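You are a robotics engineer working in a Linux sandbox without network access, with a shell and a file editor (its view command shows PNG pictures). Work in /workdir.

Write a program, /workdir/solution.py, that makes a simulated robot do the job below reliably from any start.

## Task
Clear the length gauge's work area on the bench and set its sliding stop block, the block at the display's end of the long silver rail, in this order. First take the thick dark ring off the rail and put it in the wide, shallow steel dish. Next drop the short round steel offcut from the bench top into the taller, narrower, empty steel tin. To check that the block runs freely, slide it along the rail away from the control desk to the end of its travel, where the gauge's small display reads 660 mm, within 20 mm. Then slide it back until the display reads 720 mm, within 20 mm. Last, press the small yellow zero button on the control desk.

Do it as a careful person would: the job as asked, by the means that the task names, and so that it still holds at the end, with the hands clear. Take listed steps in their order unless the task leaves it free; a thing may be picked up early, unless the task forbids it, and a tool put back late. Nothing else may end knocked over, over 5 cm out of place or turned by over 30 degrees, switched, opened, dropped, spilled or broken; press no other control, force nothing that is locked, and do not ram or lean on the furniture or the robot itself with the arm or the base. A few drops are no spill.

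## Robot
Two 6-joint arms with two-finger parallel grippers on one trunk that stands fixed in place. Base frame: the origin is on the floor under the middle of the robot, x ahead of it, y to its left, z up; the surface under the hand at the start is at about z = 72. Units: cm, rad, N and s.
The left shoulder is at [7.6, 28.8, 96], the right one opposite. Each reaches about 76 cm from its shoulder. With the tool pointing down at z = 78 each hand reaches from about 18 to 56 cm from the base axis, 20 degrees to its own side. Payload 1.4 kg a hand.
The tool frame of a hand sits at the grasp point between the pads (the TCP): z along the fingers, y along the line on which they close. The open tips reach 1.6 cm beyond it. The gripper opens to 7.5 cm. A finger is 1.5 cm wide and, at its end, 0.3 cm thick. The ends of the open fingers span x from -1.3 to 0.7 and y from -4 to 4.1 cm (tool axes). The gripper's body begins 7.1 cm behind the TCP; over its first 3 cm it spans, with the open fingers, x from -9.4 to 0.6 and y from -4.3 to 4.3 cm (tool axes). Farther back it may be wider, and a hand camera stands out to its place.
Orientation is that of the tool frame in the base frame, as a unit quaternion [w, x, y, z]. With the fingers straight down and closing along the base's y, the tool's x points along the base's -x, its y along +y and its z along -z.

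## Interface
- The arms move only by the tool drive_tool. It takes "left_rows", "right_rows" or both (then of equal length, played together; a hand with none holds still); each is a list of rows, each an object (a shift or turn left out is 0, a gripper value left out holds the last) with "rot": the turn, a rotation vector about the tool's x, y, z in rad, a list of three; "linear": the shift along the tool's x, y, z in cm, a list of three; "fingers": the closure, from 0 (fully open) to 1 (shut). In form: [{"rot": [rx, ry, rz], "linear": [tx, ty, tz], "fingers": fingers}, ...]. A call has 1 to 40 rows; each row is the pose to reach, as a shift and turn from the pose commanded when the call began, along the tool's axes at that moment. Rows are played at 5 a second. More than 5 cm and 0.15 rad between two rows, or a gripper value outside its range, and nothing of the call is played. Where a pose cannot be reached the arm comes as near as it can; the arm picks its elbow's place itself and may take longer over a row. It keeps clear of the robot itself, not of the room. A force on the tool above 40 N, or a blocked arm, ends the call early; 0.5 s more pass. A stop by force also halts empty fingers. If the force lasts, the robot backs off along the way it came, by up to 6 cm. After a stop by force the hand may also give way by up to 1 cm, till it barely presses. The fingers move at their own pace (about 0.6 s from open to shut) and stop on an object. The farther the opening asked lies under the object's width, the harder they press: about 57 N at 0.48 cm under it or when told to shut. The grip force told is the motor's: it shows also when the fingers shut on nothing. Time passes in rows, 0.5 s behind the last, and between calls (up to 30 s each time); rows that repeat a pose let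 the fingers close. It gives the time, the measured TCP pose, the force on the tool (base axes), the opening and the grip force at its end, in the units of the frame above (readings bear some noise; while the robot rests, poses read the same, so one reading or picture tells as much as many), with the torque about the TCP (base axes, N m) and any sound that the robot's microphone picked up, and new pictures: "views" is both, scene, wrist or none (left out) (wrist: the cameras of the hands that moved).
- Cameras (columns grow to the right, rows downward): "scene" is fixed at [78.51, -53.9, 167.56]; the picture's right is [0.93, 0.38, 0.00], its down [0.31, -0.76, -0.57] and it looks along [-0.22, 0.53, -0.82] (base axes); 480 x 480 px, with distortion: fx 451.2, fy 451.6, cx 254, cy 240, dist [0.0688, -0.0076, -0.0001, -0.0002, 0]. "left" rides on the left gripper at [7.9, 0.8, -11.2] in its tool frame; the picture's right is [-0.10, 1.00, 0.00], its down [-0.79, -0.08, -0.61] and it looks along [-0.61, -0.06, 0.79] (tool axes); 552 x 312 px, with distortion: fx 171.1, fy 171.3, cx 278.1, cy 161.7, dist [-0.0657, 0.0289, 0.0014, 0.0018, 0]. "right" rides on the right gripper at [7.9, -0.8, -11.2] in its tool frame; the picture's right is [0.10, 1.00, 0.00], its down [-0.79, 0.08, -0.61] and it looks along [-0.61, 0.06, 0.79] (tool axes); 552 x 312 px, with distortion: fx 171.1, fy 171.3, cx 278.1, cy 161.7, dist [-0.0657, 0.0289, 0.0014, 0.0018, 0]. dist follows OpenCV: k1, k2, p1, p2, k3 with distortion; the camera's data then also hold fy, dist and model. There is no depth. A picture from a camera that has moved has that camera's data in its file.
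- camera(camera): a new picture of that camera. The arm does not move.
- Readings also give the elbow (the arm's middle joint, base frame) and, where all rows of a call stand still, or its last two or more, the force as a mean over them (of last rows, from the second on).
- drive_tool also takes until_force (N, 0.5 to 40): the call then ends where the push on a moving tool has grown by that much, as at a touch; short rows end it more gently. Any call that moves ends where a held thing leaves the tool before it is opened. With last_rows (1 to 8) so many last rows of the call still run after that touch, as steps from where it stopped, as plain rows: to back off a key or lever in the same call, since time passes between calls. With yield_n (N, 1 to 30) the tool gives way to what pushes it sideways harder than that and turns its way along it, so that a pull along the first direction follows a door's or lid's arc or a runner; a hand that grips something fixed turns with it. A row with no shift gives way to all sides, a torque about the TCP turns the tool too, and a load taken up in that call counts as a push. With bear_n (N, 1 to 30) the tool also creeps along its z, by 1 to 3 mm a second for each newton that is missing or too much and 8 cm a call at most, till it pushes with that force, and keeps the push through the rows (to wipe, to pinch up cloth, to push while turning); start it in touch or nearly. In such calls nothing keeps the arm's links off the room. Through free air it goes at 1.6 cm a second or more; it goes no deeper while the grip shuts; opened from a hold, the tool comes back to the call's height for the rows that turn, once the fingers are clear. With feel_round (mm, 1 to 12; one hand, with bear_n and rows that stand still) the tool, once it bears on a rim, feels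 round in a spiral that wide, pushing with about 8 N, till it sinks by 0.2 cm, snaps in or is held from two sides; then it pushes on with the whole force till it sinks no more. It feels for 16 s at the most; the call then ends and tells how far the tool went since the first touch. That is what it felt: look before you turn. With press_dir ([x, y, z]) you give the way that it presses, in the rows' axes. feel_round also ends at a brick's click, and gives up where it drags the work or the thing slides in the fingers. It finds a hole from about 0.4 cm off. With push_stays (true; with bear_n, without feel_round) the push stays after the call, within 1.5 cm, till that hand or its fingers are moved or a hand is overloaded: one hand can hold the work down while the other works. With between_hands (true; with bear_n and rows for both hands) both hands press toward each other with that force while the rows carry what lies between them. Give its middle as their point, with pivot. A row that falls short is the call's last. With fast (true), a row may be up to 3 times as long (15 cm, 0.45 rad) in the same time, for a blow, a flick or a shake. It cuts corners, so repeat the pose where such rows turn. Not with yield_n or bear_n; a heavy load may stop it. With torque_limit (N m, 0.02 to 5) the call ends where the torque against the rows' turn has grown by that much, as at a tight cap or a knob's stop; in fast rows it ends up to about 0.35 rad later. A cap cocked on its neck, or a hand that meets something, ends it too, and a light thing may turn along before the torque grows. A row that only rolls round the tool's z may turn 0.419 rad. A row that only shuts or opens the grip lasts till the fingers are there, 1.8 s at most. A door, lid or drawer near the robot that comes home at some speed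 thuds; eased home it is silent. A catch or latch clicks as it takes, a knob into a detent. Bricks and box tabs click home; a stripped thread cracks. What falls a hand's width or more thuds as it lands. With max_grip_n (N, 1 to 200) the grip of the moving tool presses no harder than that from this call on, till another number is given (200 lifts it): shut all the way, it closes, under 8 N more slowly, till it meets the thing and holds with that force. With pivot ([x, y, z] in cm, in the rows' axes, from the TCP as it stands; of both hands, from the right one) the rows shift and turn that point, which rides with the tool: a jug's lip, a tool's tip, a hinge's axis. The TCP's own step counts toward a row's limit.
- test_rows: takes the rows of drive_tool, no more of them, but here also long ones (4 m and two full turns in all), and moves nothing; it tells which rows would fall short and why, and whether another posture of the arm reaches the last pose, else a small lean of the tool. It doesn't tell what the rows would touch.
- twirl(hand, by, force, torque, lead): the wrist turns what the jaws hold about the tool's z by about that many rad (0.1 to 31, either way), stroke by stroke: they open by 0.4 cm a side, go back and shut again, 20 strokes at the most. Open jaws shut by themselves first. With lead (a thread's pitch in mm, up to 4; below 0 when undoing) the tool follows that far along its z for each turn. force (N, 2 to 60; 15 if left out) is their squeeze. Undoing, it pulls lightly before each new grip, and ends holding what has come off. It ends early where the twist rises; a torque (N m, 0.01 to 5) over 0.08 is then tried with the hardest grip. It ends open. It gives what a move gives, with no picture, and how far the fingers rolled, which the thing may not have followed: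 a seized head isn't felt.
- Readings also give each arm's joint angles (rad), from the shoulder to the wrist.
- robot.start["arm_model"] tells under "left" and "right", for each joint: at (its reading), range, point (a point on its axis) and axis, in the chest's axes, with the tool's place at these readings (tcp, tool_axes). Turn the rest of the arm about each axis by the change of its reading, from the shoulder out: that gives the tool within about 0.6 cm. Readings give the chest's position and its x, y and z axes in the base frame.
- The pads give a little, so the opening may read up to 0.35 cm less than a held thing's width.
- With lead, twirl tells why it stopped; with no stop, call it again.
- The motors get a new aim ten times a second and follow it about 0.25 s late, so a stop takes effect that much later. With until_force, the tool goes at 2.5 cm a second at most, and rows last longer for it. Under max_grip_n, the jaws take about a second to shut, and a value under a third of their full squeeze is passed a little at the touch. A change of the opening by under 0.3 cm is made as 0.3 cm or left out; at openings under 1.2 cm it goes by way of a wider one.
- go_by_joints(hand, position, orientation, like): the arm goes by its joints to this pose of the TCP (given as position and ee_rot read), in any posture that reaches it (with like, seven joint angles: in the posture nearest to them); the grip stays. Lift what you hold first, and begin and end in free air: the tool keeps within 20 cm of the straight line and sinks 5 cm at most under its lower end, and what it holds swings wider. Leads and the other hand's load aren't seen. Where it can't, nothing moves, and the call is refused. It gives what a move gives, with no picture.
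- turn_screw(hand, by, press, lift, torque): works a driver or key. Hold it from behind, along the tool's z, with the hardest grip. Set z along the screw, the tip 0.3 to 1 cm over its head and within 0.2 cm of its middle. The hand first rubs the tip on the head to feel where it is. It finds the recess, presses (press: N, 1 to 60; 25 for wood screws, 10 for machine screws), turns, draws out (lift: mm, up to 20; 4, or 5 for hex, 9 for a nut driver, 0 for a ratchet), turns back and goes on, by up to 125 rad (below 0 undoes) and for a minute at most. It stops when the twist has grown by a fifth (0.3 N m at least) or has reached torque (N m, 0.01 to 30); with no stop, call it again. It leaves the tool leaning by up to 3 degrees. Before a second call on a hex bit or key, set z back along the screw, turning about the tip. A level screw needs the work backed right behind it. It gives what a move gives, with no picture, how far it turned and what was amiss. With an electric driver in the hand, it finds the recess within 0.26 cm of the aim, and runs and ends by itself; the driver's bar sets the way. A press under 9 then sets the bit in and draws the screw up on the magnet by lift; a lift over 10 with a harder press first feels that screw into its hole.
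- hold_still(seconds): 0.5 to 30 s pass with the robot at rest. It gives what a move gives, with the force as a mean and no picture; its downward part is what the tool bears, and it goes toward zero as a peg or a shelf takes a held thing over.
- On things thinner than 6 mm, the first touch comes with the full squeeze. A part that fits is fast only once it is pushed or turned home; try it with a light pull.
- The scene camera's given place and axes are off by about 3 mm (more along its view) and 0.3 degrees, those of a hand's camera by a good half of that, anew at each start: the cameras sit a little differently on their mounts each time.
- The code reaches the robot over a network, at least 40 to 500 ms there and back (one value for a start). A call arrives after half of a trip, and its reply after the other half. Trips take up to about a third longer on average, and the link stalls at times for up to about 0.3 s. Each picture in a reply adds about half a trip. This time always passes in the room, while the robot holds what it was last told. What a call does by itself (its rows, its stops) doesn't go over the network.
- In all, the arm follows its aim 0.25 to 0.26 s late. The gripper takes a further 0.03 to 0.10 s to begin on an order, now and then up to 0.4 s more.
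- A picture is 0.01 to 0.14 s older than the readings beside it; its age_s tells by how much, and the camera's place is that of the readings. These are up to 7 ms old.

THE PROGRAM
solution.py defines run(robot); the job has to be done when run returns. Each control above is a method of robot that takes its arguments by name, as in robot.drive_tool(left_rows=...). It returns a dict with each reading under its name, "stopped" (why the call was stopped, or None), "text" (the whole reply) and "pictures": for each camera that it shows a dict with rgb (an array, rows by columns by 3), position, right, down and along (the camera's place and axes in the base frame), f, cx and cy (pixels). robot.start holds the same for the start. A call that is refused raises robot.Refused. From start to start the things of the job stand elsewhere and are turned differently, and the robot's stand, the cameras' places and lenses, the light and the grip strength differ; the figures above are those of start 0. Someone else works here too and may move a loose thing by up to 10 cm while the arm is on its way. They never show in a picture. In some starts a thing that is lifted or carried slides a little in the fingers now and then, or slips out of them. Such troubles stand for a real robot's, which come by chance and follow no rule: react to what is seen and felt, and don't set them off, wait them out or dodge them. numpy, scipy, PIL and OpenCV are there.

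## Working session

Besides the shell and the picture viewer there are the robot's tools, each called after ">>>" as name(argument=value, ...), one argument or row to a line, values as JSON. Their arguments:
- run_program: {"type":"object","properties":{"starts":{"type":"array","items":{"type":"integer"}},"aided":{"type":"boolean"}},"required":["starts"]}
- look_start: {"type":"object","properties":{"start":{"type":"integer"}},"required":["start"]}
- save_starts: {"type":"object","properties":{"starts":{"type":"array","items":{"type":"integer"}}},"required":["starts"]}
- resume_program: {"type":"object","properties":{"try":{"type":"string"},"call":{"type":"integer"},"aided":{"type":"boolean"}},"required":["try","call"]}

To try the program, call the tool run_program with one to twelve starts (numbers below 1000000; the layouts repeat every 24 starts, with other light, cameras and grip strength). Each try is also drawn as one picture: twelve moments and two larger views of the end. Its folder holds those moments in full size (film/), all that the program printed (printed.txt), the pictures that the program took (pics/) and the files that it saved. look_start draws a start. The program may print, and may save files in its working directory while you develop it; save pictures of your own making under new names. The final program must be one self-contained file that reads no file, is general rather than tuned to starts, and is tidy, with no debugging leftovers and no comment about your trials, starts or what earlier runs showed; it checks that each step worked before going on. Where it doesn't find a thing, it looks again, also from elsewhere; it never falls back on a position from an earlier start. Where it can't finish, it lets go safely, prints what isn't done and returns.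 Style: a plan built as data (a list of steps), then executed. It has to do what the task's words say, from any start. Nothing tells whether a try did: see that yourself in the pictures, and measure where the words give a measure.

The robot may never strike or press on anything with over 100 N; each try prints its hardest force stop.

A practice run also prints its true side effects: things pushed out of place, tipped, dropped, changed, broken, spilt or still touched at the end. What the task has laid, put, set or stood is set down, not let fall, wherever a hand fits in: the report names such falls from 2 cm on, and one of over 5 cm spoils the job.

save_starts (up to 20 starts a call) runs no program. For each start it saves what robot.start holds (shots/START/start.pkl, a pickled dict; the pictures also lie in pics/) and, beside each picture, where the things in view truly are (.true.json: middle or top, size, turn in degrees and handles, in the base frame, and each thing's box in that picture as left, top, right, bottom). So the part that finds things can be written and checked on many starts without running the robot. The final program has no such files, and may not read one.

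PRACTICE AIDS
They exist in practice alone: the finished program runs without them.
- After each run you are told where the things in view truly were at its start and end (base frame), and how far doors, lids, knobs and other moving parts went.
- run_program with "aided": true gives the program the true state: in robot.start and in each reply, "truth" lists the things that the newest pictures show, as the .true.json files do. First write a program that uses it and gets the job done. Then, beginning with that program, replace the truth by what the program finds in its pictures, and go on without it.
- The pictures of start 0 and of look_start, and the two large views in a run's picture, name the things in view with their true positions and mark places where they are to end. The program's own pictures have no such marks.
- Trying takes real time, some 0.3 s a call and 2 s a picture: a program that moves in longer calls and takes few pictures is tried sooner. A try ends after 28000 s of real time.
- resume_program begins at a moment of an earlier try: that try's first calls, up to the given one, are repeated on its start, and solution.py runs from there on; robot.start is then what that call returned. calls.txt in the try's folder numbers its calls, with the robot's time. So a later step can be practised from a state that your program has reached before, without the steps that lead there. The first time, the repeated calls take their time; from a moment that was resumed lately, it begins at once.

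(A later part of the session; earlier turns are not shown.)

```bash
cd /workdir/src; cat p3_vision.py
```

```text
# ---------------------------------------------------------------- outlines

# An edge point is a row (x, y, z, tangent x, y, z, polarity). Polarity is +1 where the inside of
# the outline is the brighter side, -1 where it is the darker one and 0 where it may be either.
EDGE_STEP = 0.2
BLEED = 0.001  # rad by which a thin bright line seems to spread to each side
PLACE_SPREAD = 0.3  # how far a loose thing may be from where it was seen
# The turns about x and y to try for a thing that has fallen: upright, leaning and lying on its side.
TILTS = np.array([(0.0, 0.0)] + [(tilt * np.cos(way), tilt * np.sin(way)) for tilt, whole in ((0.5, 2), (np.pi / 2, 1))
                                 for way in np.arange(6) * whole * np.pi / 6])


def segment(a, b, polarity=0):
    a, b = np.array(a, float), np.array(b, float)
    n = max(2, int(length(b - a) / EDGE_STEP))
    share = (np.arange(n)[:, None] + 0.5) / n
    return np.c_[a + share * (b - a), np.tile((b - a) / length(b - a), (n, 1)), np.full(n, polarity)]


def rectangle(x0, x1, y0, y1, z, polarity=0):
    corners = [(x0, y0, z), (x1, y0, z), (x1, y1, z), (x0, y1, z)]
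    return np.vstack([segment(corners[i - 1], corners[i], polarity) for i in range(4)])


def uprights(x0, x1, y0, y1, top, bottom):
    return np.vstack([segment((x, y, bottom), (x, y, top)) for x in (x0, x1) for y in (y0, y1)])


def rim(places, radius, height, angles, polarity=0):
    """Edge points on level circles round each of the places."""
    cos, sin = np.cos(angles), np.sin(angles)
    x, y, z = np.moveaxis(np.asarray(places, float)[..., None, :], -1, 0)
    return vectors(x + radius * cos, y + radius * sin, z + height, -sin, cos, 0.0, polarity)


def circle(x, y, radius, z, polarity=0):
    return rim((x, y, z), radius, 0.0, np.arange(0, 2 * np.pi, EDGE_STEP / radius), polarity)


def vee(x0, x1, y0, y1, top):
    """The far plate of a V-shaped rest, and the ends of both plates."""
    return np.vstack([segment((x1, y0, top), (x1, y1, top))]
                     + [segment((0.0, y, top - x1), (x, y, top)) for x in (x0, x1) for y in (y0, y1)])


GAUGE_EDGES = np.vstack(
    [rectangle(*RAIL_BOX, 1), rectangle(*RAIL_BOX[:4], BENCH), rectangle(*DESK_BOX, 1),
     rectangle(*DESK_BOX[:4], BENCH), uprights(*DESK_BOX, BENCH), rectangle(*DISPLAY_BOX),
     rectangle(-8.6, -5.1, -2.95, 5.68, 75.06, 1), rectangle(1.14, 6.52, 19.84, 37.3, 78.2, -1),
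     circle(*EMERGENCY_STOP[:2], 3.47, 78.24), circle(*EMERGENCY_STOP[:3], 81.6)]
    + [circle(*button[:3], 79.25) for button in [ZERO_BUTTON] + OTHER_BUTTONS]
    + [rectangle(*box[:4], 72.15, -1) for box in RACK_BOXES] + [vee(*box) for box in REST_BOXES])
BENCH_EDGES = np.vstack([segment((x, BENCH_AREA[2], BENCH), (x, end, BENCH))
                         for x, end in zip(BENCH_AREA, (BENCH_AREA[3], DESK_BOX[2]))])
BLOCK_EDGES = np.vstack([rectangle(*BLOCK_BOX), rectangle(*BLOCK_BOX[:4], RAIL), uprights(*BLOCK_BOX, RAIL)])


# Round things: their level edges (part, radius, height, polarity), then their wall's two ends.
ROUND_EDGES = {
    "ring": ([("all", 2.65, 2.4, 0), ("all", 1.15, 2.4, 0), ("near", 2.6, 0.0, -1)], (2.6, 0.0), (2.63, 2.4)),
    "offcut": ([("all", 1.03, 1.32, 1), ("near", 1.03, 0.0, -1)], (1.03, 0.0), (1.05, 1.3)),
    "tin": ([("thin", 4.59, 7.0, 1), ("thin", 4.29, 7.0, -1), ("near", 4.05, 0.0, 0)], (4.05, 0.0), (4.4, 7.0)),
    "dish": ([("all", 7.56, 4.25, 0), ("far", 6.4, 1.35, 0)], (6.6, 1.5), (7.4, 4.0)),
    "block": ([("all", KNOB_RADIUS, 7.0, 0), ("near", KNOB_RADIUS, 5.8, -1)], (KNOB_RADIUS, 5.8), (KNOB_RADIUS, 7.0)),
}


def outline(name, places, eye, count=None):
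    """Edge points (..., m, 7) of a thing standing at each of the places, with count of them to a full circle."""
    places = np.asarray(places, float)
    if places.shape[-1] > 3:
        return tilted_outline(name, places, eye, count)
    levels, low, high = ROUND_EDGES[name]
    step = 2 * np.pi * high[0] / count if count else EDGE_STEP
    to = eye[:2] - places[..., None, :2]
    bearing = np.arctan2(to[..., 1], to[..., 0])
    tangent = np.arccos(np.minimum(high[0] / length(to), 1.0))
    parts, bleed = [], BLEED * length(eye - places[..., None, :])
    for part, radius, height, polarity in levels:
        middle, half = {"near": (0.0, 0.85 * tangent), "far": (np.pi, 1.2)}.get(part, (0.0, np.pi))
        n = int((2.5 if part in ("near", "far") else 6.3) * radius / step)
        angles = bearing + middle + half * (2 * np.arange(n) + 1 - n) / n
        parts.append(rim(places, radius + polarity * bleed * (part == "thin"), height, angles, polarity))
    n = max(1, int(0.7 * (high[1] - low[1]) / step))
    radius, height = (a + (b - a) * (np.arange(n) + 0.5) / n for a, b in zip(low, high))
    for sign in (-1, 1):
        parts.append(rim(places, radius, height, bearing + sign * tangent))
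        parts[-1][..., 3:6] = UP
    if name == "block":
        edges = BLOCK_EDGES[::max(1, int(step / EDGE_STEP))]
        edges = edges[~blocked(eye - places.reshape(-1, 3).mean(0) * [1, 1, 0], edges[:, :3], [BLOCK_BOX], [])]
        parts.append(edges + (places[..., :2] @ np.eye(2, 7))[..., None, :])
    return np.concatenate(parts, -2)


def middle_height(name, tilt):
    """How high the middle of a thing is over the support that it touches with this tilt."""
    return KINDS[name].height / 2 * np.abs(np.cos(tilt)) + KINDS[name].radius * np.abs(np.sin(tilt))


def tilted_poses(name, places):
    """The middles and axes of a thing, from places with two more figures: its turn about x and y."""
    heights = middle_height(name, length(places[..., 3:]))
    return frame(turn(places[..., 3:] @ np.eye(2, 3)), places[..., :3] + heights[..., None] * UP)


def tilted_outline(name, places, eye, count):
    """The outline of a thing that may have fallen over, as the upright one seen from its own axes."""
    poses = tilted_poses(name, places)
    facing = np.copysign(1.0, dot(eye - poses[..., :3, 3], poses[..., :3, 2]))
    poses[..., :3, 1:3] *= facing[..., None, None]
    own_eye = apply(np.linalg.inv(poses), [eye])
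    edges = outline(name, -own_eye[..., 0, :] - KINDS[name].height / 2 * UP, np.zeros(3), count)
    return np.concatenate([apply(poses, edges[..., :3] + own_eye), edges[..., 3:6] @ np.swapaxes(poses, -1, -2)[..., :3, :3],
                           edges[..., 6:] * (length(places[..., 3:]) < 0.1)[..., None, None]], -1)


# ---------------------------------------------------------------- pictures


class View:
    """A picture with its camera's pose, and a measure of how well edges fit it."""

    def __init__(self, picture, from_base, robot_parts):
        self.rgb, self.earlier = picture["rgb"], None
        self.focal = np.array([picture["f"], picture.get("fy", picture["f"])])
        self.centre = np.array([picture["cx"], picture["cy"]])
        self.dist = np.array(picture.get("dist", np.zeros(5)), float)
        axes = np.stack([picture["right"], picture["down"], picture["along"]], 1)
        self.pose = frame(axes, picture["position"])
        self.free = np.ones(self.rgb.shape[:2], np.uint8)
        for part in robot_parts:
            part = part[(part - self.eye) @ axes[:, 2] > 1.0]
            if len(part) > 2:
                cv2.fillConvexPoly(self.free, cv2.convexHull(self.pixels(part).astype(np.int32)), 0)
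        self.free = cv2.erode(self.free, np.ones((7, 7), np.uint8))
        self.pose = from_base @ self.pose

        self.image = cv2.GaussianBlur(np.log(self.rgb.astype(np.float32) / 255 + 0.25), (0, 0), 0.6)
        slope = (cv2.Sobel(self.image, -1, 1, 0) + 1j * cv2.Sobel(self.image, -1, 0, 1)) / 8
        energy = (np.abs(slope) ** 2).mean(2)
        noise, grey = 0.012 ** 2 + 4 * np.quantile(energy, 0.25), slope.mean(2)

        def field(scale):
            either, brighter = (slope ** 2).mean(2) * scale, grey * np.abs(grey) * scale
            return np.dstack([either.real, either.imag, brighter.real, brighter.imag]).astype(np.float32)

        # The crests of the edges tell where an outline lies; their flanks too tell whether it is there.
        self.crests = field(self.free / (cv2.dilate(energy, np.ones((5, 5))) + noise))
        self.fields = {0.0: field(self.free / (energy + noise))}

    def since(self, earlier):
        """This view with only what is new since an earlier one of the same fixed camera."""
        change = self.image.mean(2) - earlier.image.mean(2)
        change = cv2.GaussianBlur(np.abs(change - cv2.GaussianBlur(change, (0, 0), 6.0)), (0, 0), 2.0)
        new = copy.copy(self)
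        new.earlier = earlier
        new.free = self.free * cv2.dilate(np.uint8(change > 4.5 * np.median(change)), np.ones((5, 5)))
        return new

    @property
    def eye(self):
        return self.pose[:3, 3]

    def project(self, local):
        flat = local[..., :2] / np.maximum(local[..., 2:], 1e-2)
        x, y = flat[..., 0], flat[..., 1]
        r2 = np.minimum(x * x + y * y, 5.0)
        k1, k2, p1, p2, k3 = self.dist
        radial = 1 + r2 * (k1 + r2 * (k2 + r2 * k3)) + np.clip(2 * (p1 * y + p2 * x), -0.1, 0.1)
        return vectors(x * radial + p2 * r2, y * radial + p1 * r2) * self.focal + self.centre

    def pixels(self, points):
        return self.project((points - self.eye) @ self.pose[:3, :3])

    def on_level(self, pixels, z):
        """Where the pixels' rays meet the level z; rays that miss it are left out."""
        flat = cv2.undistortPoints(((pixels - self.centre) / self.focal)[:, None], np.eye(3), self.dist)[:, 0]
        rays = np.c_[flat, np.ones(len(flat))] @ self.pose[:3, :3].T
        rays = rays[rays[:, 2] * (z - self.eye[2]) > 1e-3]
        return self.eye + rays * (z - self.eye[2]) / rays[:, 2:]

    def shows(self, points, solids):
        """Whether each point is in the picture, and hidden by neither the robot nor a solid."""
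        u, v = np.moveaxis(self.pixels(points), -1, 0)
        rows, columns = self.free.shape
        within = (u > 1) & (u < columns - 2) & (v > 1) & (v < rows - 2)
        free = self.free[np.where(within, v, 0).astype(int), np.where(within, u, 0).astype(int)] > 0
        return within & free & ~blocked(self.eye, points, *solids)

    def probes(self, edges):
        """The edges' pixels, the field values that they call for, and their pixels per cm."""
        at = self.pixels(edges[..., :3])
        step = (self.pixels(edges[..., :3] + 0.01 * edges[..., 3:6]) - at) * 100
        stretch = length(step) + 1e-9
        normal, polarity = (step[..., 1] - 1j * step[..., 0]) / stretch, edges[..., 6]
        either = normal ** 2 * (polarity == 0)
        return at, vectors(either.real, either.imag, normal.real * polarity, normal.imag * polarity), stretch

    def match(self, pixels, wanted, blur):
        """About 1 for each of the (n, m) pixels that lies on an edge such as the wanted one, else about 0."""
        if blur not in self.fields:
            self.fields[blur] = cv2.GaussianBlur(self.crests, (0, 0), blur) * np.hypot(1, blur / 0.8).item()
        found = dot(cv2.remap(self.fields[blur], pixels.astype(np.float32), None, cv2.INTER_LINEAR), wanted)
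        return found - np.maximum(self.earlier.match(pixels, wanted, blur), 0) if self.earlier else found

    def fit(self, edges, blur, solids=None):
        """How well each of a stack of outlines fits; hidden parts count half against it."""
        at, wanted, _ = self.probes(edges)
        seen = self.shows(edges[..., :3], solids) if solids else np.ones(at.shape[:2])
        return (self.match(at, wanted, blur) * seen).sum(1) / (0.5 + 0.5 * seen).sum(1)

    def align(self, fixed, loose, pivot, spread, blurs):
        """Correct the camera's pose so that the edges fit; gives the correction and the quality of the fit.

        The correction is a turn and a shift in the axes of the pose pivot; spread is its covariance.
        The loose edges may shift a little against the fixed ones. The search is made once from each blur.
        """
        def poses(x):
            return pivot @ displacement(x[..., :6] @ scale.T) @ np.linalg.inv(pivot) @ self.pose

        def pixels(x):
            points = edges[:, :3] + edges[:, 7:] * (x[:, None, 6:] @ np.eye(2, 3))
            return self.project(apply(np.linalg.inv(poses(x)), points))

        def cost(x, blur):
            return 0.5 * dot(x, x) - self.match(pixels(x), wanted, blur).sum(1)

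        def narrow_down(first):
            best = np.zeros((1, 8))
            stages = [(first, 100.0, 2500)] + [(max(0.7, first * 0.72 ** i), first * 0.66 ** (i - 1), 600)
                                               for i in range(1, 10)]
            for blur, scatter, count in stages:
                noise = random.multivariate_normal(np.zeros(8), np.linalg.inv(np.eye(8) + stiffness / scatter ** 2), count)
                x = np.vstack([best, best[random.integers(len(best), size=count)] + noise])
                best = x[np.argsort(cost(x, blur))[:count // 30]]
            return best[:8].mean(0)

        if len(fixed) < 20:
            return np.zeros(6), 0.0
        random, scale = np.random.default_rng(0), np.linalg.cholesky(spread)
        edges = np.c_[np.vstack([fixed, loose]), np.repeat([0.0, PLACE_SPREAD], [len(fixed), len(loose)])]
        run = np.cumsum(np.minimum(self.probes(edges)[2] * EDGE_STEP, 4.0))
        edges = edges[np.unique(np.searchsorted(run, np.arange(0, run[-1], max(3.0, run[-1] / 400))))]
        wanted = self.probes(edges)[1]
        slopes = (pixels(0.01 * np.eye(8)) - pixels(np.zeros((1, 8)))).reshape(8, -1) * 100
        stiffness = slopes @ slopes.T / len(edges)
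        candidates = np.array([narrow_down(blur) for blur in blurs])
        best = candidates[cost(candidates, 0.7).argmin()]
        quality = self.match(pixels(best[None]), wanted, 0.0).mean()
        self.pose = poses(best)
        return scale @ best[:6], quality

    def places_on(self, level, height):
        """Places on a level for things of this height, dense enough to cover the picture."""
        grid = vectors(*np.meshgrid(*(np.arange(0, n, 1.7) for n in self.free.shape[::-1])))
        return self.on_level(grid.reshape(-1, 2), level + height) - height * UP

    def search(self, name, places, solids, doubted, fallen):
        """The best place for the thing near one of these, and how well it fits there. Doubted places count less.

        For a thing that may have fallen over, its tilt is sought too and is given behind the place.
        """
        corners = rim(places, KINDS[name].radius, KINDS[name].height * np.array([1, 0, 1, 0]), np.arange(4) * 1.6)
        places = places[self.shows(corners[..., :3], solids).any(1)]
        if not len(places):
            return None, 0.0
        if fallen:
            places = np.c_[np.repeat(places, len(TILTS), 0), np.tile(TILTS, (len(places), 1))]
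        for count, hiding in ((18, None), (36, solids)):
            fits = [self.fit(outline(name, places[i:i + 1000], self.eye, count), 1.2, hiding)
                    for i in range(0, len(places), 1000)]
            places = places[np.argsort(-np.concatenate(fits))[:4000]]
        peaks, size = [], places.shape[1]
        while len(places) and len(peaks) < 25:
            peaks.append(places[0])
            places = places[length(places - places[0]) > 1.0]
        peaks, step = np.array(peaks), np.array([name != "block", 1.0, 0.0, 0.7, 0.7])[:size]
        around = np.unique(step * list(itertools.product((-1, 0, 1), repeat=size)), axis=0)
        for reach, blur in ((0.4, 1.5), (0.25, 1.2), (0.15, 1.2), (0.1, 0.7), (0.05, 0.7)):
            trials = peaks[:, None] + reach * around
            fits = self.fit(outline(name, trials.reshape(-1, size), self.eye, 48), blur, solids)
            peaks = trials[np.arange(len(peaks)), fits.reshape(len(peaks), -1).argmax(1)]
        fits = self.fit(outline(name, peaks, self.eye, 48), 0.0, solids)
        best = np.argmax(fits - sum(0.15 * (length(peaks[:, :3] - place) < 1.5) for place in doubted))
        return peaks[best], fits[best]


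def find_gauge(view):
    """The gauge's most likely pose in the frame that the view is given in, or None.

    Each red spot is tried as the emergency stop, with the gauge turned all ways round it.
    """
    colour = cv2.GaussianBlur(view.rgb.astype(np.float32), (0, 0), 2.0)
    colour /= np.median(colour, (0, 1))
    red = (colour[..., 0] - colour[..., 1:].max(2)) / (colour.sum(2) + 0.5) * view.free
    rows, columns = np.nonzero((red == cv2.dilate(red, np.ones((15, 15)))) & (red > 0.08))
    spots = view.on_level(np.c_[columns, rows][np.argsort(-red[rows, columns])].astype(float), 81.5) if len(rows) else []
    spots = [spot for spot in spots if spot[0] > 0 and length(spot[:2]) < 110][:8]
    if not spots:
        return None
    best = np.array([(x, y, a) for x, y, _ in spots for a in np.arange(0, 2 * np.pi, 0.015)])
    edges, random = GAUGE_EDGES[::10], np.random.default_rng(0)
    for blur, scatter in ((3.0, 0.0), (2.0, 0.6), (1.5, 0.3), (1.0, 0.15), (0.7, 0.08)):
        x = best if not scatter else np.repeat(best, 20, 0) + random.normal(size=(400, 3)) * scatter * [1, 1, 0.02]
        poses = frame(turn(x[:, 2:] * UP), x * [1, 1, 0]) @ frame(origin=[-EMERGENCY_STOP[0], -EMERGENCY_STOP[1], 0])
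        placed = np.concatenate([apply(poses, edges[:, :3]), edges[:, 3:6] @ np.swapaxes(poses[:, :3, :3], 1, 2),
                                 np.broadcast_to(edges[:, 6:], (len(x), len(edges), 1))], -1)
        fits = view.fit(placed, blur)
        best = x[np.argsort(-fits)[:20]]
    return poses[fits.argmax()]
```

```bash
cd /workdir/src; cat p4_arm.py p5_cell.py
```

```text
# ---------------------------------------------------------------- moving an arm

JOINT_STIFFNESS = np.array([80.0, 80.0, 80.0, 20.0, 20.0, 20.0])  # N m per rad
# How far a joint's aim must lead it against friction, when it turns down and when it turns up.
USUAL_LEAD = np.radians([[-0.15, -1.0, -0.5, -0.35, -0.25, -0.25], [0.15, 0.7, 0.5, 0.35, 0.25, 0.25]])
LEAD_RANGE = np.radians([0.5, 1.2, 1.5, 1.2, 0.8, 0.8])
LONGEST_SPAN = 51.15
CLOSE_ENOUGH = 0.25
# What sets the true tool pose off the one read: offsets of the six joints, then a turn and a shift of the tool.
USUAL_OFFSETS = np.r_[np.radians([0.0, 0.7, -0.7, 1.5, 0.0, -1.0]), np.zeros(6)]
OFFSET_SPREAD = np.r_[np.radians([0.8, 0.5, 1.0, 3.0, 1.2, 2.2, 0.4, 0.4, 0.4]), 0.55, 0.55, 0.55]
POSTURE_SPREAD = np.r_[np.radians([0.2, 0.2, 0.2, 0.6, 0.5, 0.4, 0.35, 0.35, 0.35]), 0.35, 0.35, 0.35]

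# A thing in the hand: its middle and its own axis, in tool axes, and its width between the fingers.
Held = namedtuple("Held", "name middle axis width")


class Arm:
    """One soft arm, steered joint by joint with its friction and its load allowed for."""

    def __init__(self, robot, hand):
        self.robot, self.hand, self.side = robot, hand, SIDES[hand]
        self.limits = np.delete(robot.start["arm_model"][hand]["range"], 2, 0)
        self.leads = USUAL_LEAD.copy()
        self.lead = np.zeros(6)
        self.error = np.eye(4)  # the true tool pose is the one read, times this
        self.offsets = USUAL_OFFSETS.copy()
        self.doubt = 1.0  # the share of their spread that the offsets are still unsure by
        self.held = None
        self.heard = ""
        self.read(robot.start)
        self.aim = self.joints

    def read(self, reply):
        self.joints = np.delete(reply[self.hand + "_joint angles"], 2)
        self.opening = reply[self.hand + "_grip_width"]
        self.heard += str(reply.get("heard") or "")

    @property
    def pose(self):
        return chain(self.side, self.joints)[0]

    @property
    def rest(self):
        """The joint angles at which the arm is clear of the bench, of the other arm and of the scene camera."""
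        axes = tool_axes(1.05 * self.side, 1.45, 0.0)
        return joints_for(self.side, frame(axes, arm_base(self.side) - 27.0 * axes[:, 0] + 3.0 * UP))[0]

    @property
    def load(self):
        return (KINDS[self.held.name].weight if self.held else 0.0) * UP

    @property
    def resting(self):
        return np.abs(self.joints - self.rest).max() < 0.1

    def reaches(self, poses):
        """Whether the arm reaches each of the poses, and its span there."""
        q, span = joints_for(self.side, poses)
        within = (q > self.limits[:, 0] + 0.08) & (q < self.limits[:, 1] - 0.08)
        return within.all(-1) & (span < LONGEST_SPAN), span

    def parts(self, whole):
        """Point clouds (base frame) of what hides things from its own camera, or of the whole arm."""
        pose, joints = chain(self.side, self.joints)
        parts = hand_parts(self.side, self.opening)[:5 if whole else 4]
        if self.held:
            parts.append(ball(self.held.middle, 1.15 * KINDS[self.held.name].radius))
        parts = [apply(pose, part) for part in parts]
        joints = np.vstack([joints, apply(pose, [[-TOOL_ACROSS, 0.0, -22.0]])])
        links = [np.vstack([ball(a, r), ball(b, r)]) for a, b, r in zip(joints, joints[1:], (4.5, 4.5, 7.0))]
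        return parts + links if whole else parts

    def slopes(self, q):
        """How the tool turns and shifts, in its own axes, with each joint and with each offset of its own."""
        poses = chain(self.side, q + 1e-4 * np.eye(7, 6))[0]
        return np.c_[1e4 * as_vector(np.linalg.inv(poses[6]) @ poses[:6]).T, np.eye(6)]

    def give(self, q, force):
        """How far the joints give when the tool exerts this force (N, base axes)."""
        return 0.01 * force @ chain(self.side, q)[0][:3, :3] @ self.slopes(q)[3:, :6] / JOINT_STIFFNESS

    def expect_error(self):
        """Reckon the error of the tool's pose in this posture; gives its covariance."""
        slopes = self.slopes(self.joints)
        self.error = displacement(slopes @ self.offsets)
        return slopes * ((self.doubt * OFFSET_SPREAD) ** 2 + POSTURE_SPREAD ** 2) @ slopes.T

    def learn_offsets(self):
        """Take over what the error that was just seen tells of the offsets."""
        seen, slopes = self.error, self.slopes(self.joints)
        gain = (slopes * (self.doubt * OFFSET_SPREAD) ** 2).T @ np.linalg.inv(self.expect_error())
        self.offsets += gain @ (as_vector(seen) - as_vector(self.error))
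        self.error, self.doubt = seen, 0.35

    def jump(self, q):
        """Go by the joints through free air. This also sets the commanded pose afresh."""
        pose = chain(self.side, q)[0]
        self.read(self.robot.go_by_joints(
            hand=self.hand, position=pose[:3, 3].tolist(), like=np.insert(q, 2, 0.0).tolist(),
            orientation=np.roll(Rotation.from_matrix(pose[:3, :3]).as_quat(), 1).tolist()))
        self.aim, self.lead = q, np.zeros(6)

    def take_up(self):
        """Make the commanded pose known again after a move that ended short of it."""
        aim = joints_for(self.side, shifted(self.pose, 0.5 * UP))[0] + self.give(self.joints, self.load)
        try:
            self.jump(aim)
        except self.robot.Refused:
            self.aim = self.joints + self.give(self.joints, self.load)

    def drive(self, aims, closure=None):
        steps = np.linalg.inv(chain(self.side, self.aim)[0]) @ chain(self.side, np.array(aims))[0]
        rows = [{"linear": step[:3, 3].tolist(), "rot": Rotation.from_matrix(step[:3, :3]).as_rotvec().tolist()}
                for step in steps]
        if closure is not None:
            rows = [dict(row, fingers=closure) for row in rows]
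        reply = self.robot.drive_tool(**{self.hand + "_rows": rows})
        self.read(reply)
        self.aim = aims[-1]
        lost = self.held and abs(self.opening - self.held.width) > 0.8
        if lost:
            self.held = None
        if reply["stopped"] or "out of reach" in reply["text"]:
            self.take_up()
        if lost or reply["stopped"]:
            raise Interrupted("the thing slipped out of the hand" if lost else reply["stopped"])

    def sweep(self, corners):
        """Lead the aim through these pairs of joint angles and pace (cm a row), in as few calls as may be."""
        aims = [self.aim]
        for end, pace in corners:
            poses = chain(self.side, np.linspace(aims[-1], end, 9))[0]
            rows = 8 * max(length(np.diff(poses[:, :3, 3], axis=0)).max() / pace,
                           angle_between(poses[1:], poses[:-1]).max() / 0.125)
            aims += list(np.linspace(aims[-1], end, int(rows) + 2)[1:])
        aims = aims[1:] + aims[-1:]
        while aims:
            turns = angle_between(chain(self.side, np.array(aims[:40]))[0], chain(self.side, self.aim)[0])
            count = np.sum(np.maximum.accumulate(turns) < 2.6)
            self.drive(aims[:count])
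            aims = aims[count:]

    def go(self, legs, settle=0, learn=True, force=None):
        """Move straight in joint space through pairs of joint angles and pace, then correct up to settle times.

        The tool exerts the force; without one, it bears its load.
        """
        force = self.load if force is None else force
        for _ in range(settle + 1):
            corners, start = [], self.joints
            for goal, pace in legs:
                way, turning = (goal > start).astype(int), np.abs(goal - start) > 0.002
                self.lead = np.where(turning, self.leads[way, range(6)], self.lead)
                corners += [(q + self.lead + self.give(q, force), pace) for q in (start, goal)]
                start = goal
            self.sweep(corners)
            if learn:
                self.leads[way, range(6)] += turning * (goal - self.joints)
                self.leads = np.clip(self.leads, USUAL_LEAD - LEAD_RANGE, USUAL_LEAD + LEAD_RANGE)
            if length((self.pose - chain(self.side, goal)[0])[:3, 3]) < CLOSE_ENOUGH:
                break
            legs = legs[-1:]

    def lean(self, force):
        """Exert this force (N, base axes) on top of the present one."""
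        self.sweep([(self.aim + self.give(self.joints, force), 0.6)])

    def grip(self, opening):
        self.drive([self.aim] * 4, float(np.clip(1 - opening / FULL_OPENING, 0, 1)))


# ---------------------------------------------------------------- knowing where things are

SCENE_SPREAD = np.diag([0.005] * 3 + [0.35] * 3) ** 2
CLOSE_SPREAD = np.diag([0.014] * 3 + [0.25] * 3) ** 2
MOVED_AT_MOST = 13.0
Choice = namedtuple("Choice", "cost poses opening")


class Cell:
    """The robot, and what it knows of the gauge and of the things on the bench."""

    def __init__(self, robot):
        self.robot = robot
        self.arms = [Arm(robot, hand) for hand in SIDES]
        self.gauge = None  # from the gauge's frame to the base frame
        self.places = {}  # where the foot of each thing was last seen
        self.tilts = {}  # the turns about x and y of the things that may have fallen over
        self.first_scene = None
        self.mistaken = {name: [] for name in KINDS}  # places that a closer look did not confirm

    @property
    def carrier(self):
        return next((arm for arm in self.arms if arm.held), None)

    def pose_of(self, arm):
        return np.linalg.inv(self.gauge) @ arm.pose @ arm.error

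    def base_of(self, arm):
        return apply(np.linalg.inv(self.gauge), [arm_base(arm.side)])[0]

    def solids(self, *without):
        """Boxes and posts of the gauge and of the things, without these boxes and named things."""
        boxes, posts = [box for box in BOXES if box not in without], list(POSTS)
        for name, (x, y, z) in self.places.items():
            if name not in without:
                posts.append((x, y, KINDS[name].radius, z + KINDS[name].height))
                if name == "block":
                    boxes.append(tuple(np.add(BLOCK_BOX, (0, 0, y, y, 0))))
        return boxes, posts

    def visible_edges(self, view):
        """The fixed edges and those of the things that a picture should show."""
        def shown(edges, *own):
            return edges[view.shows(edges[:, :3], self.solids(*own))]

        things = [shown(outline(name, np.r_[place, self.tilts.get(name, [])], view.eye), name)
                  for name, place in self.places.items()]
        return np.vstack([shown(GAUGE_EDGES, *REST_BOXES), shown(BENCH_EDGES)]), np.vstack([np.zeros((0, 7))] + things)

    def picture(self, camera):
        return self.robot.camera(camera=camera)["pictures"][camera]

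    def scene_view(self):
        parts = [part for arm in self.arms for part in arm.parts(whole=True)]
        view = View(self.picture("scene"), np.linalg.inv(self.gauge), parts)
        view.align(*self.visible_edges(view), view.pose, SCENE_SPREAD, [2.5])
        self.first_scene = self.first_scene or view
        return view

    def hand_view(self, arm, close=False):
        """A picture from the hand, from which its true pose is learnt; close trusts what was learnt last."""
        spread = CLOSE_SPREAD if close else arm.expect_error()
        view = View(self.picture(arm.hand), self.pose_of(arm) @ np.linalg.inv(arm.pose), arm.parts(whole=False))
        self.correct(arm, view, spread)
        return view

    def correct(self, arm, view, spread):
        blurs = [3.0, 2.0] if spread is CLOSE_SPREAD else [6.0, 4.5, 3.0]
        correction, view.quality = view.align(*self.visible_edges(view), self.pose_of(arm), spread, blurs)
        arm.error = arm.error @ displacement(correction)

    def possible_places(self, view, name, vessel, within, fallen):
        """The places in a picture where the thing could be: in the vessel, else on the bench or on the gauge."""
        def on(level, middle, radius):
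            places = view.places_on(level, kind.height)
            return places[length((places - middle)[:, :2]) < radius] if radius else places

        kind, found = KINDS[name], []
        if name == "block":
            return vectors(0.0, np.arange(TRAVEL_END - 1, 1, 0.1), RAIL)
        if vessel:
            return on(VESSELS[vessel].floor, self.places[vessel], VESSELS[vessel].inner_radius - kind.radius + 0.5)
        boxes, posts = self.solids(name, *SMALL_THINGS)
        for support in [(*BENCH_AREA, BENCH)] + (BOXES if fallen else [RAIL_BOX] if name == "ring" else []):
            places = on(support[-1], self.places.get(name), within)
            places = places[inside(places, support)]
            room = distance(places + 0.1 * UP, [box for box in boxes if box[-1] > support[-1]], posts, horizon=9.0)
            found.append(places[room > (0.3 if fallen else 0.8 * kind.radius)])
        places = np.vstack(found)
        return places[np.min([length((places - self.base_of(arm))[:, :2]) for arm in self.arms], 0) < 75]

    def find(self, view, name, vessel=None, within=None, fallen=False):
        """Look for a thing in a picture, within so many cm of its last place; note its place if it is seen."""
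        place, fit = view.search(name, self.possible_places(view, name, vessel, within, fallen),
                                 self.solids(name, vessel), [] if within else self.mistaken[name], fallen)
        # Less will do in a vessel, among new edges, and where the best place far and wide is the old one.
        expected = vessel or (fallen and not within) or (
            fit and within == MOVED_AT_MOST and length(place - self.places[name]) < 1.0)
        seen = fit >= KINDS[name].sure * (0.7 if expected else 1.0)
        if seen:
            self.forget(name)
            self.places[name] = place[:3]
            if fallen:
                self.tilts[name] = place[3:]
        return seen

    def forget(self, name):
        self.places.pop(name, None)
        self.tilts.pop(name, None)

    def follow(self, view, name):
        """Look for a thing where it was, then as far off as it may have been moved."""
        if name in self.tilts:
            return self.find(view, name, within=1.5, fallen=True)
        return self.find(view, name, within=1.0) or self.find(view, name, within=MOVED_AT_MOST)

    def refresh(self):
        """Bring the places of the upright things that the scene camera sees up to date; gives their names."""
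        view = self.scene_view()
        return [name for name, place in list(self.places.items()) if name not in self.tilts
                and view.shows(outline(name, place, view.eye, 18)[:, :3], self.solids(name)).mean() > 0.7
                and self.follow(view, name)]

    def sight(self, arm, name, close=False):
        """Look at a thing from the hand, to learn where it is from there. Tells whether its place is sure."""
        view = self.hand_view(arm, close)
        seen = name in self.places and self.follow(view, name)
        self.correct(arm, view, CLOSE_SPREAD)
        if seen:
            self.find(view, name, within=1.0, fallen=name in self.tilts)
        if close and view.quality > 0.6:
            arm.learn_offsets()
        return seen or (name in ("block", "button", *self.tilts) and view.quality > 0.5)

    def lookouts(self):
        """Take each hand in turn to places high over the bench; yields the arm at each."""
        for arm in self.arms:
            for azimuth, reach in ((0.0, 30.0), (-0.7, 32.0), (-0.5, 48.0), (0.0, 48.0), (0.6, 36.0)):
                axes = tool_axes(azimuth * arm.side, np.radians(80.0), 0.0)
                out = vectors(np.cos(azimuth * arm.side), np.sin(azimuth * arm.side), 0.0)
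                self.clear_for(arm)
                self.rise(arm)
                arm.go([(joints_for(arm.side, frame(axes, arm_base(arm.side) + reach * out - 3.0 * UP))[0], 3.0)])
                yield arm

    def find_gauge(self):
        """Find the gauge in the scene camera's picture, else from the hands."""
        for arm in itertools.chain([None], self.lookouts()):
            parts = arm.parts(whole=False) if arm else [part for a in self.arms for part in a.parts(whole=True)]
            view = View(self.picture(arm.hand if arm else "scene"), np.eye(4), parts)
            gauge = find_gauge(view)
            if gauge is not None:
                view.pose = np.linalg.inv(gauge) @ view.pose
                pivot, spread = (np.linalg.inv(gauge) @ arm.pose, arm.expect_error()) if arm else (view.pose, SCENE_SPREAD)
                if view.align(*self.visible_edges(view), pivot, spread, [3.0])[1] > 0.45:
                    self.gauge = gauge
                    return
        raise Failed("the gauge was not found")

    def seek(self, *names):
        """Look for things all over the bench: in the scene picture, and failing that from the hands.

        Where the scene has changed since the start, a small thing is looked for in any pose.
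        """
        self.clear_for(self.carrier)
        for arm in itertools.chain([None], self.lookouts()):
            view = self.hand_view(arm) if arm else self.scene_view()
            if not arm and view is not self.first_scene:
                names = [name for name in names if name not in SMALL_THINGS
                         or not self.find(view.since(self.first_scene), name, fallen=True)]
            names = [name for name in names if not self.find(view, name)]
            if not names:
                return
        raise NotFound(f"the {names[0]} was not found")

    def locate(self, *names):
        """Make sure of the places of these things."""
        seen = self.refresh() if all(name in self.places for name in names) else []
        if not set(names) <= set(seen):
            self.seek(*(name for name in names if name not in seen))

    # ------------------------------------------------------------ choosing poses and ways

    def as_read(self, arm, poses):
        return self.gauge @ poses @ np.linalg.inv(arm.error)

    def clearance(self, arm, poses, opening, held=None, touch=(), into=None):
        """The room round the fingers, and round the rest of the hand, at each pose.

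        The fingers may touch the bench and the boxes or things in touch, and may enter the vessel into.
        """
        parts = hand_parts(arm.side, opening)
        load = [ball(held.middle, KINDS[held.name].radius)] if held else []
        fingers, rest = apply(poses, np.vstack(parts[:2] + load)), apply(poses, np.vstack(parts[2:]))
        boxes, posts = self.solids(into, *touch)
        hoops = [(*self.places[into][:2], VESSELS[into].inner_radius, KINDS[into].radius,
                  BENCH + KINDS[into].height)] if into else []
        near = distance(fingers, boxes + WALL_BOXES, posts, hoops)
        boxes, posts = self.solids(into)
        far = np.minimum(distance(rest, boxes + WALL_BOXES, posts, hoops), rest[..., 2] - BENCH)
        far = np.minimum(far, distance(apply(self.gauge, rest), *ROBOT_BODY))
        return near.min(-1), far.min(-1)

    def stances(self, arm, targets, pitches, yaws=(0,), rolls=(0,)):
        """All pairs of a target and tool axes with these angles (degrees), and a small cost for the awkward ones."""
        index, pitch, yaw, roll = (a.ravel() for a in np.meshgrid(range(len(targets)), pitches, yaws, rolls))
        targets = np.asarray(targets, float)[index]
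        to = targets - self.base_of(arm)
        axes = tool_axes(np.arctan2(to[:, 1], to[:, 0]) + np.radians(yaw), np.radians(pitch), np.radians(roll))
        return targets, axes, 0.0004 * yaw ** 2 + 0.002 * np.abs(roll)

    def choose(self, arm, poses, cost, opening, steady, **allowed):
        """The cheapest row of poses (n, k, 4, 4) that the arm reaches with room to spare, or None.

        With steady, a turn from the hand's present orientation costs too.
        """
        reached, span = arm.reaches(self.as_read(arm, poses))
        cost = cost + 2.0 * np.maximum(span.max(1) - 50.0, 0) ** 2
        if steady:
            cost = cost + 1.5 * angle_between(poses[:, 0], self.pose_of(arm))
        order = np.flatnonzero(reached.all(1) & np.isfinite(cost))
        order, best = order[np.argsort(cost[order])[:900]], None
        while len(order):
            batch, order = order[:60], order[60:]
            near, far = (room.min(1) for room in self.clearance(arm, poses[batch], opening, **allowed))
            total = cost[batch] + 4.0 * np.maximum(1.3 - near, 0) ** 2 + 1.2 * np.maximum(2.8 - far, 0) ** 2
            total[(near < -0.1) | (far < 0.2)] = np.inf
            if total.min() < (best.cost if best else np.inf):
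                best = Choice(total.min(), poses[batch[total.argmin()]], opening)
                order = order[cost[order] < best.cost]
        return best

    def move(self, arm, *poses, pace=1.2, **how):
        arm.go([(joints_for(arm.side, self.as_read(arm, pose))[0], pace) for pose in poses], **how)

    def travel(self, arm, goal):
        """Take the hand to these joint angles over whatever is in the way, and no higher than it needs to.

        A load is drawn in toward the robot where that keeps it over the open bench.
        """
        def raised(q, level, reach=np.inf):
            pose = chain(arm.side, q)[0]
            lift, back = max(level - pose[2, 3], 0.0), (arm_base(arm.side) - pose[:3, 3]) * [1, 1, 0]
            pose = shifted(pose, max(1 - reach / length(back), 0.0) * back)
            lifted = [shifted(pose, lift * (UP + share * back / length(back))) for share in (0.0, 0.25, 0.6)]
            return joints_for(arm.side, next((p for p in lifted if joints_for(arm.side, p)[1] < 50.8), lifted[-1]))[0]

        def merit(way):
            read = np.array([chain(arm.side, np.linspace(a, b, 25))[0] for a, b in zip(way, way[1:])])
            legs = np.linalg.inv(self.gauge) @ read @ arm.error
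            aloft, track = np.concatenate(legs[1:-1]), np.concatenate(legs)[:, :3, 3]
            room = min(3.5, aloft[:, 2, 3].min() - 5.0 - BENCH,
                       *(r.min() for r in self.clearance(arm, aloft, arm.opening, held=arm.held)))
            if not arm.held:
                return room
            below = track * [1, 1, 0] + BENCH * UP
            hazard = 1.2 - np.maximum(distance(below, *self.solids(), horizon=7.0), 0) / 7.0
            hazard[(below[:, 0] > RAIL_BOX[0]) | ~inside(below, BENCH_AREA, -6.0)] = 3.0
            risk = length(np.diff(track, axis=0)) @ (hazard * (track[:, 2] - BENCH))[1:]
            return room - 0.0005 * risk - (not arm.reaches(read[2])[0].all())

        reaches = [(np.inf, np.inf)] + [(a, b) for a in (56.0, 50.0, 44.0, 38.0) for b in (a, np.inf) if arm.held]
        ways = [[arm.joints, raised(arm.joints, level), raised(arm.joints, level, a), raised(goal, level, b),
                 raised(goal, level), goal] for level in np.arange(78.0, 102.0, 2.0) for a, b in reaches]
        way = max(ways, key=merit)
        paces = np.minimum([1.8, 3.0, 3.0, 3.0, 1.5], 2.0 if arm.held else np.inf)
        legs = [(to, pace) for at, to, pace in zip(way, way[1:], paces) if np.abs(to - at).max() > 0.002]
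        if legs:
            arm.go(legs)

    def rise(self, arm):
        """Take the hand up to a height at which nothing is in its way."""
        pose = arm.pose
        if pose[2, 3] < 91.0:
            back = (arm_base(arm.side) - pose[:3, 3]) * [1, 1, 0]
            pose = shifted(pose, (93.0 - pose[2, 3]) * UP + back * max(0.0, 1 - 66.0 / length(back)))
            arm.go([(joints_for(arm.side, pose)[0], 2.0)])

    def clear_for(self, arm):
        """Put all arms but this one to rest."""
        for other in self.arms:
            if other is arm or other.resting:
                continue
            if self.gauge is None:
                other.jump(other.rest)
            else:
                self.travel(other, other.rest)

    def hover(self, arm, name, pose):
        """Go to this pose and look at the thing. Tells whether it is there."""
        self.travel(arm, joints_for(arm.side, self.as_read(arm, pose))[0])
        in_scene = name in self.refresh()
        if self.sight(arm, name):
            return True
        if name in KINDS:
            if in_scene and any(length(place - self.places[name]) < 1.0 for place in self.mistaken[name]):
                return True
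            self.mistaken[name].append(self.places[name])
            self.seek(name)
        return False

    def approach(self, arm, name, plan, high, low):
        """Bring the hand to low cm over the first pose that plan(steady) chooses for the named thing.

        It looks from high cm over it, plans anew and looks again from low. Gives the choice, fitted
        to the last look, or None if the thing is not there or is out of reach.
        """
        self.clear_for(arm)
        looked, hidden_at = False, np.inf
        for _ in range(8):
            choice = plan(looked)
            if choice is None:
                return None
            if not arm.held and abs(arm.opening - choice.opening) > 0.3:
                arm.grip(choice.opening)
            over, here = shifted(choice.poses[0], high * UP), self.pose_of(arm)
            if not looked or length((over - here)[:3, 3]) > 3.5 or angle_between(over, here) > 0.3:
                looked = self.hover(arm, name, over)
                if not looked:
                    return None
                continue
            before = self.places.get(name, np.zeros(3))
            self.move(arm, over, shifted(choice.poses[0], low * UP), settle=1)
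            # A thing that is twice seen from above, but not from low, is only hidden from there.
            seen = self.sight(arm, name, close=True) or length(before - hidden_at) < 0.5
            moved = self.places.get(name, np.zeros(3)) - before
            if seen and length(moved) < 1.0:
                poses = shifted(choice.poses, moved)
                if length((shifted(poses[0], low * UP) - self.pose_of(arm))[:2, 3]) > CLOSE_ENOUGH:
                    self.move(arm, shifted(poses[0], low * UP), settle=1)
                return choice._replace(poses=poses)
            self.move(arm, over)
            looked, hidden_at = False, before
        return None
```

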